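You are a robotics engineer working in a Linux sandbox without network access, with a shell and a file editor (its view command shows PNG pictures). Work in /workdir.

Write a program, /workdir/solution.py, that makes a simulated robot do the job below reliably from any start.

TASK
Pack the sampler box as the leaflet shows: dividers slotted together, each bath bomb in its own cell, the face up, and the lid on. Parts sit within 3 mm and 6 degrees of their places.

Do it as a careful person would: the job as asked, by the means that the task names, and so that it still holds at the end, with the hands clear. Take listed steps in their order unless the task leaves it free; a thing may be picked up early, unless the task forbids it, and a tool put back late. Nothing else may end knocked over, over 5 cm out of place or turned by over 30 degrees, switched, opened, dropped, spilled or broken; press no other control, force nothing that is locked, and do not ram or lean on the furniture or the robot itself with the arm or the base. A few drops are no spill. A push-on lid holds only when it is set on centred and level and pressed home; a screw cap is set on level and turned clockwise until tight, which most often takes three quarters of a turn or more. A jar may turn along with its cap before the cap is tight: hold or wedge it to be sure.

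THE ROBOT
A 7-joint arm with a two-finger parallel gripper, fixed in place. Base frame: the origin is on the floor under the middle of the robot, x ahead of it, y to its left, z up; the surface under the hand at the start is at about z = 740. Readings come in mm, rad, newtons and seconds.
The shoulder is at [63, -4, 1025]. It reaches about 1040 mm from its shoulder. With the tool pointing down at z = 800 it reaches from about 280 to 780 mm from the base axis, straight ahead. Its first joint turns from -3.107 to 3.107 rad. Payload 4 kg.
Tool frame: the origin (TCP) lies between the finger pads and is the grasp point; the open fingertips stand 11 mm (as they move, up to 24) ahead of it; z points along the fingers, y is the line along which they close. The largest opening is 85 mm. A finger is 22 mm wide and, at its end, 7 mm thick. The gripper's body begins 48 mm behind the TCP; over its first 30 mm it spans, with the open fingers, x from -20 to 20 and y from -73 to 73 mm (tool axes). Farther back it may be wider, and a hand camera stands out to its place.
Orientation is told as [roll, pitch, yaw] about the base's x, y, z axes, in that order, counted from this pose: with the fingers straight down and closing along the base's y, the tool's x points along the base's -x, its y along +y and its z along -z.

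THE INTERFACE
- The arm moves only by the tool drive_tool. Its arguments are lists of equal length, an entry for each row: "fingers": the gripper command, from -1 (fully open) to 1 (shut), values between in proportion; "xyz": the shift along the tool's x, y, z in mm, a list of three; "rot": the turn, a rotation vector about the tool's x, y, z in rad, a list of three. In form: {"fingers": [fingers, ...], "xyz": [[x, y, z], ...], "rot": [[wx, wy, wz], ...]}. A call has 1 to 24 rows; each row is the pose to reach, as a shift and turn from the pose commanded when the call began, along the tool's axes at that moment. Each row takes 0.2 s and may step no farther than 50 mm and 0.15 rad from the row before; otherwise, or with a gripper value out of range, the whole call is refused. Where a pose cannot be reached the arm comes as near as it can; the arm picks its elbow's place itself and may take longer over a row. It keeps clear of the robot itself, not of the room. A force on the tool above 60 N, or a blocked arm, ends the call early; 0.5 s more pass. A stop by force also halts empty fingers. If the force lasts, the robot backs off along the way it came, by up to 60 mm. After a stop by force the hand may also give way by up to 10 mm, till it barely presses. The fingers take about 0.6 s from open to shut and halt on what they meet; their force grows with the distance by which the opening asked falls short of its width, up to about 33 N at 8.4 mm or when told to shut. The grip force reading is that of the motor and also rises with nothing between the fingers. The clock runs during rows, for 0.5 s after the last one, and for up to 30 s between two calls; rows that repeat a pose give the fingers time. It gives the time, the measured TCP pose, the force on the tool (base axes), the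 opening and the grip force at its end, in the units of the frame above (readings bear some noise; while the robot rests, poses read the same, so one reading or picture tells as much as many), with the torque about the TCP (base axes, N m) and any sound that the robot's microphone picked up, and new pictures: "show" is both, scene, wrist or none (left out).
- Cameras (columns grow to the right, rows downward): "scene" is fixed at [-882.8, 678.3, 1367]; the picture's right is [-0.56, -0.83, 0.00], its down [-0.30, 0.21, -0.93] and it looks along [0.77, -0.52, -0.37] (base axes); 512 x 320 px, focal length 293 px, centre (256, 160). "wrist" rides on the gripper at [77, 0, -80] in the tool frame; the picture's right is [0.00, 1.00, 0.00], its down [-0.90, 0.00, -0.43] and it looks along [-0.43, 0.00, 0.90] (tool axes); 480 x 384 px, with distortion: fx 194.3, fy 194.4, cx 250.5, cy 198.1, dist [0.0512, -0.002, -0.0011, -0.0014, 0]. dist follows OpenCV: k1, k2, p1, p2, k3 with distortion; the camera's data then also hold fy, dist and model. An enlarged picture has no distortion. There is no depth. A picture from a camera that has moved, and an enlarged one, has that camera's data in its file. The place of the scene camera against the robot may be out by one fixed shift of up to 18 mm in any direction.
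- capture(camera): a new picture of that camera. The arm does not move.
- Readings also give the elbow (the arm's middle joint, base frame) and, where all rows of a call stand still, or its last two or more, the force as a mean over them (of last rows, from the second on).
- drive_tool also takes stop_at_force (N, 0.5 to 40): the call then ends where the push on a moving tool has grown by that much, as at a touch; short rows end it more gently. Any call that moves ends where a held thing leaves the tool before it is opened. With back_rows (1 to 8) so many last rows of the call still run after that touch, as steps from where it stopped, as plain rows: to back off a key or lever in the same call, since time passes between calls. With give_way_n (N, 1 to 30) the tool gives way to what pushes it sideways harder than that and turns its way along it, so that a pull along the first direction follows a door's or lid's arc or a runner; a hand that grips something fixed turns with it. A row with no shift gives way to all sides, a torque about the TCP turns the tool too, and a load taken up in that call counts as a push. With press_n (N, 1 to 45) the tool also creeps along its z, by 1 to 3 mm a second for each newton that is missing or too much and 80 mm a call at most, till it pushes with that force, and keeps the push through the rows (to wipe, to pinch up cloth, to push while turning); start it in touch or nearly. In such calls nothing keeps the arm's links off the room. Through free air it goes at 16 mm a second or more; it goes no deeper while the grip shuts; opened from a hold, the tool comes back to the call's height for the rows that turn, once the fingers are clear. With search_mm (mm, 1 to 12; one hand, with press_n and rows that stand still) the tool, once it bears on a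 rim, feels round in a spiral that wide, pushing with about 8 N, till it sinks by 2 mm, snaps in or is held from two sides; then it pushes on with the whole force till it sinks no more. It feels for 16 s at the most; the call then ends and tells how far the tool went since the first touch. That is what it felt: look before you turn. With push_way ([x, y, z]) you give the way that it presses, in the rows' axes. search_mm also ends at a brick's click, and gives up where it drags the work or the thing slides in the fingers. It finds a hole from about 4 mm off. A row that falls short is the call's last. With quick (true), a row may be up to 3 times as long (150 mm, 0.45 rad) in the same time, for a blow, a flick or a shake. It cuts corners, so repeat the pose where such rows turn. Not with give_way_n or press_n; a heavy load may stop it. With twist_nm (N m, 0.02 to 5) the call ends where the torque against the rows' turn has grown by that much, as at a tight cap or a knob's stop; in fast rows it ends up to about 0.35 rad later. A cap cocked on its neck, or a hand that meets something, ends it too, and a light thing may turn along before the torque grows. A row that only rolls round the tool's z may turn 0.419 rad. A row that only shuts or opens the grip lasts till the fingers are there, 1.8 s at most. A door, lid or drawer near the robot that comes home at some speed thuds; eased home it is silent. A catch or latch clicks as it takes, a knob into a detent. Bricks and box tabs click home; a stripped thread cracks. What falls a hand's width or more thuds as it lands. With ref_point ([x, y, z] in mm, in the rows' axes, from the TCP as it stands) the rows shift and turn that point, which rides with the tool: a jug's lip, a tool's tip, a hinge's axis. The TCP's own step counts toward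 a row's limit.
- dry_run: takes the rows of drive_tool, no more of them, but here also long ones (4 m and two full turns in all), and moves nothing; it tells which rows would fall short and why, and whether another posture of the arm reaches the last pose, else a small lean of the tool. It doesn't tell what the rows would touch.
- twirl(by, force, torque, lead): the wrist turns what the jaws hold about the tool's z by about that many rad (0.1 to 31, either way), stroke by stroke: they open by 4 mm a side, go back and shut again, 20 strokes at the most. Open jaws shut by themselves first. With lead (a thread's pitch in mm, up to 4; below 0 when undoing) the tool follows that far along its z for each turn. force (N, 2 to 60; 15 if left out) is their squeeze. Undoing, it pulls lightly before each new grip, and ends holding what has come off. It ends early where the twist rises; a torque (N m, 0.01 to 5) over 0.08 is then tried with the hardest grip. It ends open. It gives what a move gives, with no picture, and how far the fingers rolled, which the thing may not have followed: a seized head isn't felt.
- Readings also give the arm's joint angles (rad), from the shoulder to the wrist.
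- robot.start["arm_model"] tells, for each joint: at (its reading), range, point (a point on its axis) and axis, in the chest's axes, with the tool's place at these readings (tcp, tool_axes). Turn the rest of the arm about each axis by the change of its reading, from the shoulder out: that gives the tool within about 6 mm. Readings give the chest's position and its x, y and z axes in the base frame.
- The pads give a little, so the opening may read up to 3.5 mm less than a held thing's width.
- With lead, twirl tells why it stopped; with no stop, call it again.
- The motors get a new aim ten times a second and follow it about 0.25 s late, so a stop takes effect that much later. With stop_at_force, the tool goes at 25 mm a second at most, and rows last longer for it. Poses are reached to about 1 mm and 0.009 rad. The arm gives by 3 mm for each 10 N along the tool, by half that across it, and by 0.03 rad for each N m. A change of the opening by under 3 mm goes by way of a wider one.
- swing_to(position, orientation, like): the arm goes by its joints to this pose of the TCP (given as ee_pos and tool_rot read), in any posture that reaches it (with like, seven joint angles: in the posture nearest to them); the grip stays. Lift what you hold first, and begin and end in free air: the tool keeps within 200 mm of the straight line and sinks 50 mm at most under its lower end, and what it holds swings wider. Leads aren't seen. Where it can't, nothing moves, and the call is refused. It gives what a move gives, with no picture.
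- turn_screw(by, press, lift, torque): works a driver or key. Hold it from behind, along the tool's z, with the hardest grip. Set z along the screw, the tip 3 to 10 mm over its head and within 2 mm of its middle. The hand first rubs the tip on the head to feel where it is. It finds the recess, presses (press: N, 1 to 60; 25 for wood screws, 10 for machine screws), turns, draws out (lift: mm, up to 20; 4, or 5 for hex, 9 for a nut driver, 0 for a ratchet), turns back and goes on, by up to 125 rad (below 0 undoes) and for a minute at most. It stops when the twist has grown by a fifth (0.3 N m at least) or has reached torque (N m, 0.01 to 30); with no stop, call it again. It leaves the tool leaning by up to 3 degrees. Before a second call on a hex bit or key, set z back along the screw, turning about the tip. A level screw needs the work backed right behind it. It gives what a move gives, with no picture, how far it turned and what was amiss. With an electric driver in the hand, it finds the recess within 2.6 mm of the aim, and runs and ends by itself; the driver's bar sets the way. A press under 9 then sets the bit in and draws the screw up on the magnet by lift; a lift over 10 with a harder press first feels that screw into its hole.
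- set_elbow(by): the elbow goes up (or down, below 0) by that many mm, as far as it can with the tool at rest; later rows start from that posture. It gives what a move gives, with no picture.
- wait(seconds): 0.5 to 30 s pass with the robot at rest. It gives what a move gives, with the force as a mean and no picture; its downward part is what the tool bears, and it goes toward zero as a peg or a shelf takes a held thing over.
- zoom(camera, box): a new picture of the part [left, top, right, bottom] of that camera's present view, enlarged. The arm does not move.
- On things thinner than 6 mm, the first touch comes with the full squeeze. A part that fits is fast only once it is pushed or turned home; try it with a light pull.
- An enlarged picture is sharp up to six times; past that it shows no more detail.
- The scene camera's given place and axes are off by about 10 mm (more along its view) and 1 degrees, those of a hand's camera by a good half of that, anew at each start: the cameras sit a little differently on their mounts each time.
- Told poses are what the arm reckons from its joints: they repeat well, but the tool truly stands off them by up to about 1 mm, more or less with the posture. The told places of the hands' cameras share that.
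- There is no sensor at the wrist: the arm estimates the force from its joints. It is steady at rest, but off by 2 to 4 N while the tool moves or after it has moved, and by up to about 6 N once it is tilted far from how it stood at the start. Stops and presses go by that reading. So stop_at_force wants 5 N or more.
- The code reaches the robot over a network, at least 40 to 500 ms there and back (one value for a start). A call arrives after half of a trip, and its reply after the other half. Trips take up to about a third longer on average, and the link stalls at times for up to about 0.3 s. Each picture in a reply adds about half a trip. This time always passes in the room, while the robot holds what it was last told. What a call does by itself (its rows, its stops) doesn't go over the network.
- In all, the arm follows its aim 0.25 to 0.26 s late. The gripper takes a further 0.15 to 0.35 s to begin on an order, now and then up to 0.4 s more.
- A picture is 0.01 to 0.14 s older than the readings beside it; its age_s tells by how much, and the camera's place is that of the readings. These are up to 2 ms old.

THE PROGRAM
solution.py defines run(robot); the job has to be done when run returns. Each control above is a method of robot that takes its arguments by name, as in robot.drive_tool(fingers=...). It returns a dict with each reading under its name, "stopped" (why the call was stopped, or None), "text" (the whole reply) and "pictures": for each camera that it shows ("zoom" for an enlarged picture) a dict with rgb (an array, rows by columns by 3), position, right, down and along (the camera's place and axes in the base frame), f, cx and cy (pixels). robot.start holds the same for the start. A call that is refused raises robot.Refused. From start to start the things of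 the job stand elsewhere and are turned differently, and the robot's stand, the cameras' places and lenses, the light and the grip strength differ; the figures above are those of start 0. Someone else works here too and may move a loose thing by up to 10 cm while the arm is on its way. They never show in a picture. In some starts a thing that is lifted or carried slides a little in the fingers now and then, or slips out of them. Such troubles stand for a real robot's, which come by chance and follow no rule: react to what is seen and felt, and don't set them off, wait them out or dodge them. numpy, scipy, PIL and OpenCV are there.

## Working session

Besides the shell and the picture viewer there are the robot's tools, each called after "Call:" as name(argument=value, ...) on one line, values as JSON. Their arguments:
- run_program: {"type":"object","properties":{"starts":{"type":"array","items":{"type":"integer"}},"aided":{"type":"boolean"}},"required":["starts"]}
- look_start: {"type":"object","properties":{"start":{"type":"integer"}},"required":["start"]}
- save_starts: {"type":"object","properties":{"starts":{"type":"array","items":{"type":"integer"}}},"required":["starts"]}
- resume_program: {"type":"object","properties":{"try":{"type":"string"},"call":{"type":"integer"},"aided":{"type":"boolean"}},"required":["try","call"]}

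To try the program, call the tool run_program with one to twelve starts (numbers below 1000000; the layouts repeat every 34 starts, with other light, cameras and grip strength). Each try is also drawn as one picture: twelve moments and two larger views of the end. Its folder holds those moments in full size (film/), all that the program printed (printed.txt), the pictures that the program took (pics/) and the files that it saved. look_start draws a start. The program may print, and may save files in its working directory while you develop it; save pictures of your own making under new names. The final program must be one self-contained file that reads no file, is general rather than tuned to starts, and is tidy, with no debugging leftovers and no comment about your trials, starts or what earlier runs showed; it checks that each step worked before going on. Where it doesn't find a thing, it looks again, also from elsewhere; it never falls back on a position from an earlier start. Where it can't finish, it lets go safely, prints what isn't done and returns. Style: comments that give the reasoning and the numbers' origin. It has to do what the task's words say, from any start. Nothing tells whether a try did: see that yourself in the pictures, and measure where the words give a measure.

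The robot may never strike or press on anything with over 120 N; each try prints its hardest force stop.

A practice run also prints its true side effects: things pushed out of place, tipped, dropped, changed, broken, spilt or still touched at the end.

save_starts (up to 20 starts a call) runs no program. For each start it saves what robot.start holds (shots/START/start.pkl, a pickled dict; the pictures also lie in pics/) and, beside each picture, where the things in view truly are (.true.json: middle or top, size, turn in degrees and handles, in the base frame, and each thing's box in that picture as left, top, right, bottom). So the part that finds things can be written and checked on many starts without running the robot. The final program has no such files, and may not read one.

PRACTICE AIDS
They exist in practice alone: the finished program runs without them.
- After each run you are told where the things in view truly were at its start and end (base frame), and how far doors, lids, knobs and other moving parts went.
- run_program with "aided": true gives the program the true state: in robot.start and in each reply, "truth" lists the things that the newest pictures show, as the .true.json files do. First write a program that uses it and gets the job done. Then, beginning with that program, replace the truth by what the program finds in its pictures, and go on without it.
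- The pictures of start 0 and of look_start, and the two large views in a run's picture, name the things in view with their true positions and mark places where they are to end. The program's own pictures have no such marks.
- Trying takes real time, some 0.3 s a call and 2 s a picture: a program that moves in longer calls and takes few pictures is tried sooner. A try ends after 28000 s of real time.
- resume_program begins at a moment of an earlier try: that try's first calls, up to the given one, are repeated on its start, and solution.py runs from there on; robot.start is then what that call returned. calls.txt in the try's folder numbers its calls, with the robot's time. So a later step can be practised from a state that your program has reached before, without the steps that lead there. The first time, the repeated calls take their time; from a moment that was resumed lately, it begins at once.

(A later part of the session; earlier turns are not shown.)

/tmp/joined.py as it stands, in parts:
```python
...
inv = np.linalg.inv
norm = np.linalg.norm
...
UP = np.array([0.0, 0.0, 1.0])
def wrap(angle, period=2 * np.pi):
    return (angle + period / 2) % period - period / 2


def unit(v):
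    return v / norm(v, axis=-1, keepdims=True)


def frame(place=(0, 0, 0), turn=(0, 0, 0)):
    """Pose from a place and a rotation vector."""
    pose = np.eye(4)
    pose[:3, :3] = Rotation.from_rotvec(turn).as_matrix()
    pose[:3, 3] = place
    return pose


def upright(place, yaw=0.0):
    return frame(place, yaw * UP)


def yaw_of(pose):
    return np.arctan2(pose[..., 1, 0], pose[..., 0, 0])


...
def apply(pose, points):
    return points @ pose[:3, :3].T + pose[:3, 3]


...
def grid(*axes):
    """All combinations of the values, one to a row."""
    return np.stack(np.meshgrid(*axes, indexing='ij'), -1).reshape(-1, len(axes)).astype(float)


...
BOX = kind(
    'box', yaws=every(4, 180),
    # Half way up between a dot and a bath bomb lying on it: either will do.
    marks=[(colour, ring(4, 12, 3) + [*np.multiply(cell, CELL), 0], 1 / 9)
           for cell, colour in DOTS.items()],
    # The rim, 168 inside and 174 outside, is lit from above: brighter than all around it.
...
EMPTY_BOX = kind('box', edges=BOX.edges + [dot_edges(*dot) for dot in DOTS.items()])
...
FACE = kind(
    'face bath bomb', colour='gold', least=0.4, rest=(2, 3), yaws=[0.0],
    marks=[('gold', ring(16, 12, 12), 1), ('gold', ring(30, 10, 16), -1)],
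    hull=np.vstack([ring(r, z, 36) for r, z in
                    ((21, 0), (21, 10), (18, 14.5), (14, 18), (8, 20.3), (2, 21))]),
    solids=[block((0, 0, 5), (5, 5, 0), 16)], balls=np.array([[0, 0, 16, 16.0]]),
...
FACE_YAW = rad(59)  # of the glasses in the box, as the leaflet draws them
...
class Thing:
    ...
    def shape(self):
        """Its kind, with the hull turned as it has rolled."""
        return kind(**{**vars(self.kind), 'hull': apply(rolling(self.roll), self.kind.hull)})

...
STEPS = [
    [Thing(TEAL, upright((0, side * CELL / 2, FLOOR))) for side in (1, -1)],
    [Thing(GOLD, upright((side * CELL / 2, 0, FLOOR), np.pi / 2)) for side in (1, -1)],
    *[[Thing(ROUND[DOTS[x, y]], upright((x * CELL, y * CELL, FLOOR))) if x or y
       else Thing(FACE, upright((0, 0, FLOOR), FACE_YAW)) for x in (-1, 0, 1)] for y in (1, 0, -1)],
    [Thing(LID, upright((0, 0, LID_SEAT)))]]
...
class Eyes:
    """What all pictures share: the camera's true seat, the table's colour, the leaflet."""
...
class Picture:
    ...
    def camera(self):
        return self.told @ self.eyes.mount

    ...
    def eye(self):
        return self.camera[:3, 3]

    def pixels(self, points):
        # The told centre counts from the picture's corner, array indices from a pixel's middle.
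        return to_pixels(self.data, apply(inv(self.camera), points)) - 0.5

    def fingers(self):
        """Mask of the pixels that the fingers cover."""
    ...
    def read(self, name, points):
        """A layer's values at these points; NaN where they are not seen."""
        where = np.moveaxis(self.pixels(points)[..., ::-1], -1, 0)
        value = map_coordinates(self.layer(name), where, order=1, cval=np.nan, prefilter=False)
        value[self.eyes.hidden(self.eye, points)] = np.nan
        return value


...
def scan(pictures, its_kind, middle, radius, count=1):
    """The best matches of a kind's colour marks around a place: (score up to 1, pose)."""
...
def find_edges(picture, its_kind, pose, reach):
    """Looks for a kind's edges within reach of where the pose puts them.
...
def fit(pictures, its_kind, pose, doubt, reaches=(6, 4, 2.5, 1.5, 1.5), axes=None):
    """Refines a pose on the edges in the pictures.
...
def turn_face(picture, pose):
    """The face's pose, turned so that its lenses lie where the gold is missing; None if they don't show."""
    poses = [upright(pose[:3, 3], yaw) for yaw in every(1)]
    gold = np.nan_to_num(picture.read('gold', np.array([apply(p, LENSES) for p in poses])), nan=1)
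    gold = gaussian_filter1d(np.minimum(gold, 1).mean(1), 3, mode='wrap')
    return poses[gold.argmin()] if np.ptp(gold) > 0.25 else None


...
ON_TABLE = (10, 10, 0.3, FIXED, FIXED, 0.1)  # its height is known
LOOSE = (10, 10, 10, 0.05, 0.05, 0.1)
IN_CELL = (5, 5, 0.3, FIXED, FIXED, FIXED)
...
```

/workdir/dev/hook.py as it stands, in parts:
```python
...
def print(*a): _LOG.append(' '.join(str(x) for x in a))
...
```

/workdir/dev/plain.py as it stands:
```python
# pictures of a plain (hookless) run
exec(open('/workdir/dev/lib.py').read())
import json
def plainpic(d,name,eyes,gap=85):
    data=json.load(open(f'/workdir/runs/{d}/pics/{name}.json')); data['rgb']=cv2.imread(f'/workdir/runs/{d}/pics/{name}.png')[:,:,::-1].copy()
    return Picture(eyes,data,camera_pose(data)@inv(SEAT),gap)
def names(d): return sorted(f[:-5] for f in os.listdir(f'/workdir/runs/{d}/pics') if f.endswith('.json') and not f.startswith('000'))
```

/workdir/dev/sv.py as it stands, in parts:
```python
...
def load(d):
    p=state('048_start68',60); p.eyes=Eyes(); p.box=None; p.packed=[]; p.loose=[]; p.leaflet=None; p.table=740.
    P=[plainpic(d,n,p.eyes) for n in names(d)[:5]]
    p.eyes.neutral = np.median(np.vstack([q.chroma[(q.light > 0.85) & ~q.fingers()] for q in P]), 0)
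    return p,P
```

View /workdir/pics/m.png

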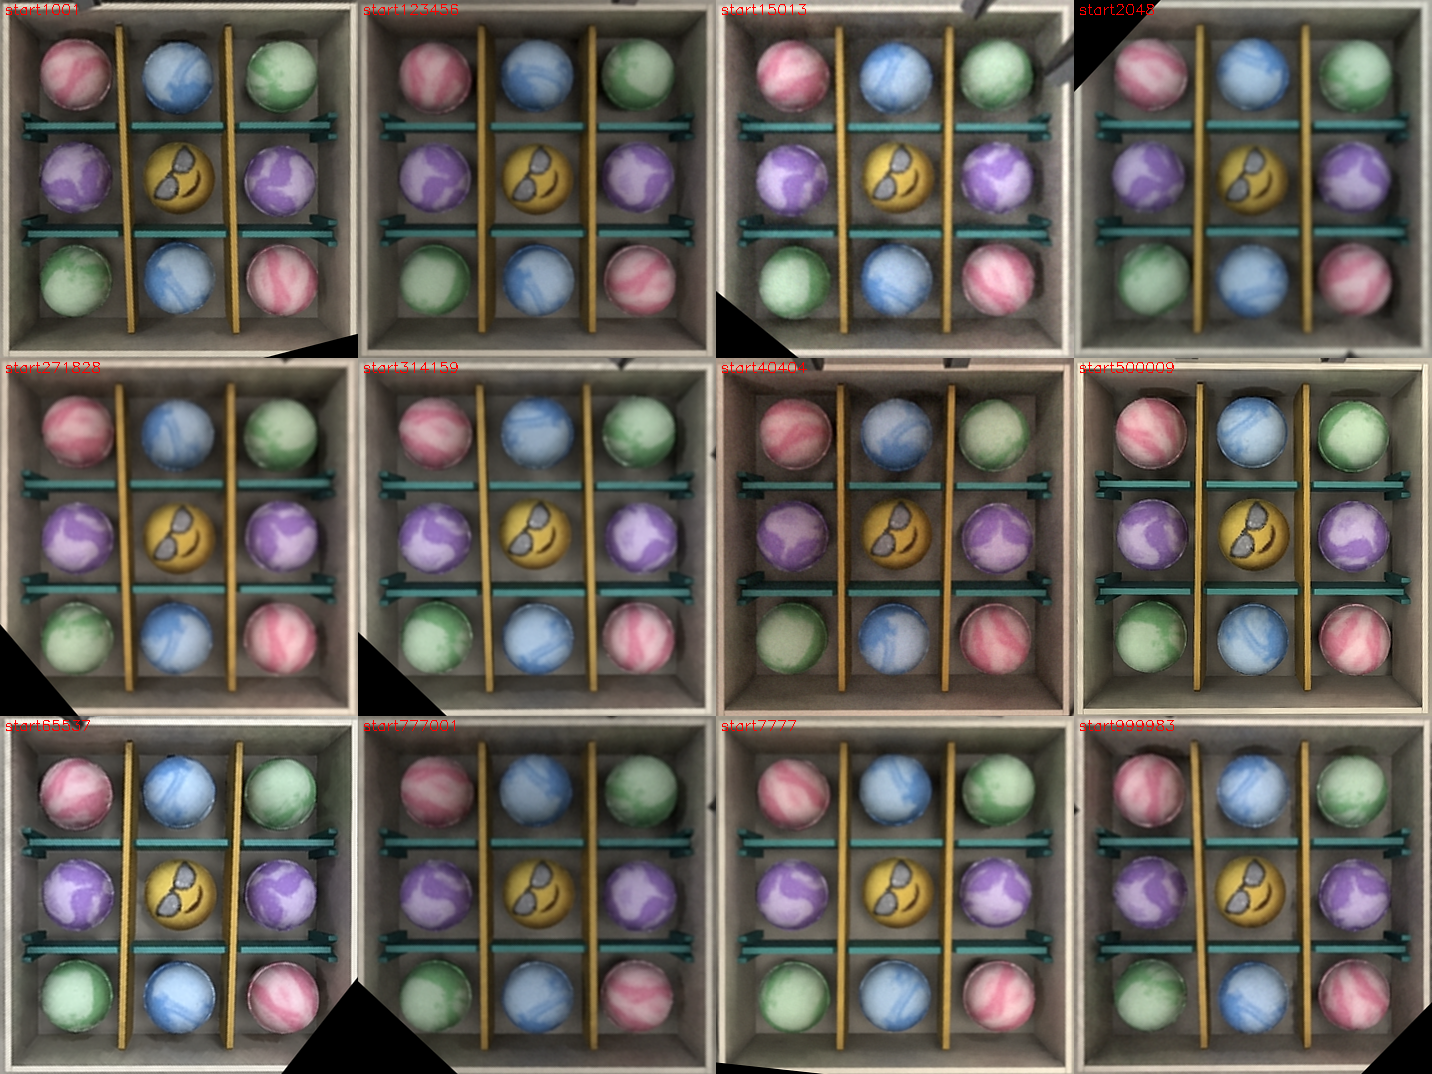

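```bash
cd /workdir && cat > dev/fin2.py <<'E'
# contents just before the lid: camera calibrated from the run's own pictures, one close-up per bomb
exec(open('/workdir/dev/plain.py').read())
from multiprocessing import Pool
def centre(p):
    ray=p.camera[:3,:3]@unit(np.array([(p.light.shape[1]/2-p.data['cx'])/p.data['f'],(p.light.shape[0]/2-p.data['cy'])/p.data['f'],1]))
    mid=p.eye+ray*(760-p.eye[2])/ray[2]; mid[2]=740; return mid
def one(d):
    A=sorted(names(d),key=lambda n:int(n.split('_')[0])); eyes=Eyes()
    P=[plainpic(d,n,eyes) for n in [n for n in A if 'wrist' in n][:5]]
    eyes.neutral=np.median(np.vstack([p.chroma[(p.light>0.85)&~p.fingers()] for p in P]),0)
    N=[n for n in A if 'zoom' in n]; k=[int(n[:-5]) for n in N]
    for first in (0,7,14):
        sights=[]
        for n in N[first:first+7]:
            p=plainpic(d,n,eyes); s,pose=scan([p],BOX,centre(p),110)[0]
            pose,share=fit([p],EMPTY_BOX,pose,LOOSE,(9,6,4,2.5,1.5,1.5))
            if share>.5:
                pts,pl,c,_=find_edges(p,EMPTY_BOX,pose,1.5); sights.append((p.told,pts,pl@p.camera[:3,:3],c)); box=pose
        if len(sights)<6: continue
        def misses(x):
            pose,mount=upright(x[:3],x[3]),frame(x[4:7],x[7:])
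            return np.concatenate([(apply(inv(t@mount)@pose,pts)*pl).sum(1)*c for t,pts,pl,c in sights])
        x=least_squares(misses,np.r_[box[:3,3],yaw_of(box),np.zeros(6)],loss='soft_l1',f_scale=.3,x_scale=[1,1,1,.01,1,1,1,.01,.01,.01]).x
        if np.percentile(abs(misses(x)),80)<1: break
    else: return d+' no calibration'
    eyes.mount=frame(x[4:7],x[7:]); table=x[2]
    F=[json.load(open(f'/workdir/runs/{d}/pics/{n}.json'))['f'] for n in N]
    i=[i for i in range(len(k)-9) if k[i+9]-k[i]<=13 and F[i]<400 and min(F[i+1:i+9])>=400][-1]
    p=plainpic(d,N[i],eyes,30); mid=centre(p); mid[2]=table
    s,pose=scan([p],BOX,mid,60)[0]
    pose,sh=max((fit([p],BOX,pose@frame(t,r*UP),ON_TABLE,(6,4,2.5,1.5,1.5)) for t in grid([0,-5,5],[0,-5,5],[0]) for r in (0,-.04,.04)),key=lambda r:r[1])
    Z=[plainpic(d,N[j],eyes,30) for j in range(i+1,len(N)) if k[j]-k[i]==j-i or (F[j]>=400 and k[j]-k[i]<=j-i+3)]
    errs=[];derr=[]
    for spot in sum(STEPS[2:5],[]):
        c=apply(pose@spot.pose,17*UP)
        z=min(Z,key=lambda z:norm(z.pixels(c)-np.array(z.light.shape[::-1])/2)/z.data['f']+1e-5*z.data['f'])
        q,share=fit([z],spot.kind,pose@spot.pose,IN_CELL,(8,6,4,2.5,1.5))
        errs.append(norm((inv(pose@spot.pose)@q)[:2,3]) if share>.3 else np.nan)
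        if spot.kind is FACE: fy=np.degrees(wrap(yaw_of(turn_face(z,q))-yaw_of(pose)-FACE_YAW,np.pi))
    return '%-16s rim %.2f %s max %.1f face %.0f'%(d,sh,np.round(errs,1),np.nanmax(errs),fy)
D=sorted(os.path.basename(x) for a in sys.argv[1:] for x in glob.glob(f'/workdir/runs/{a}*'))
with Pool(2) as pool:
    for s in pool.map(one,D): print(s)
E
time python3 dev/fin2.py 062 063
```

```text
062_start151     rim 0.92 [1.4 1.2 1.2 1.2 1.  0.6 1.8 0.4 0.3] max 1.8 face 2
062_start160     rim 1.00 [0.5 0.8 2.  0.7 1.6 1.  1.1 1.6 0.6] max 2.0 face 3
062_start161     rim 0.99 [1.4 0.2 0.8 0.6 0.5 1.6 0.9 0.6 0.9] max 1.6 face 1
062_start162     rim 1.00 [0.5 1.8 0.4 1.1 1.2 0.9 0.5 0.3 1.6] max 1.8 face 3
062_start163     rim 0.99 [1.8 1.8 0.3 1.7 1.3 0.7 1.5 0.9 0.9] max 1.8 face -4
062_start164     rim 1.00 [0.4 0.3 1.2 0.3 0.9 1.1 1.  0.3 0.2] max 1.2 face 3
062_start165     rim 0.98 [1.4 1.1 0.8 0.7 0.4 0.8 0.  0.7 1.4] max 1.4 face 0
062_start166     rim 0.99 [0.7 0.3 0.3 0.5 1.5 1.  0.7 0.9 0.4] max 1.5 face 1
062_start167     rim 1.00 [0.9 1.2 0.1 0.5 1.6 1.  1.  1.5 0.9] max 1.6 face -0
062_start168     rim 1.00 [0.7 1.  1.  1.1 1.5 0.6 1.7 1.8 1.6] max 1.8 face 0
062_start169     rim 0.96 [0.4 1.9 1.3 1.4 0.2 1.5 1.1 0.7 1.2] max 1.9 face -3
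062_start170     rim 1.00 [0.8 0.7 1.2 1.  1.1 0.3 0.9 0.2 0.7] max 1.2 face 1
063_start1001    rim 1.00 [1.6 0.6 0.6 1.  0.3 1.3 0.7 1.6 0.9] max 1.6 face -2
063_start123456  rim 1.00 [0.6 0.8 1.3 0.7 0.1 1.  0.4 0.8 0.8] max 1.3 face 2
063_start15013   rim 0.99 [0.7 0.9 0.9 1.3 1.4 0.5 1.3 0.9 1.1] max 1.4 face 1
063_start2048    rim 1.00 [1.4 1.4 0.6 2.3 1.3 0.6 1.5 0.4 0.6] max 2.3 face 1
063_start271828  rim 1.00 [1.8 0.7 0.3 1.1 1.1 0.8 0.1 1.5 0.4] max 1.8 face 0
063_start314159  rim 1.00 [1.  1.1 1.9 0.7 2.2 1.5 1.2 0.3 0.4] max 2.2 face -3
063_start40404   rim 1.00 [1.6 1.  1.5 0.6 1.4 1.  1.  0.5 0.7] max 1.6 face -1
063_start500009  rim 1.00 [1.1 1.8 1.2 1.1 1.1 0.8 1.3 0.4 0.4] max 1.8 face 4
063_start65537   rim 0.99 [0.9 0.5 0.4 0.5 1.2 0.3 0.8 0.5 1.6] max 1.6 face 1
063_start777001  rim 1.00 [1.2 1.4 1.8 0.4 0.9 1.3 0.5 0.5 1.3] max 1.8 face 0
063_start7777    rim 0.99 [0.7 1.7 2.2 0.6 1.9 1.5 0.4 0.6 1. ] max 2.2 face 3
063_start999983  rim 1.00 [1.5 1.1 1.7 1.3 2.3 0.2 1.2 0.5 1. ] max 2.3 face -0
real	0m29.917s
user	0m56.633s
sys	0m0.902s
```

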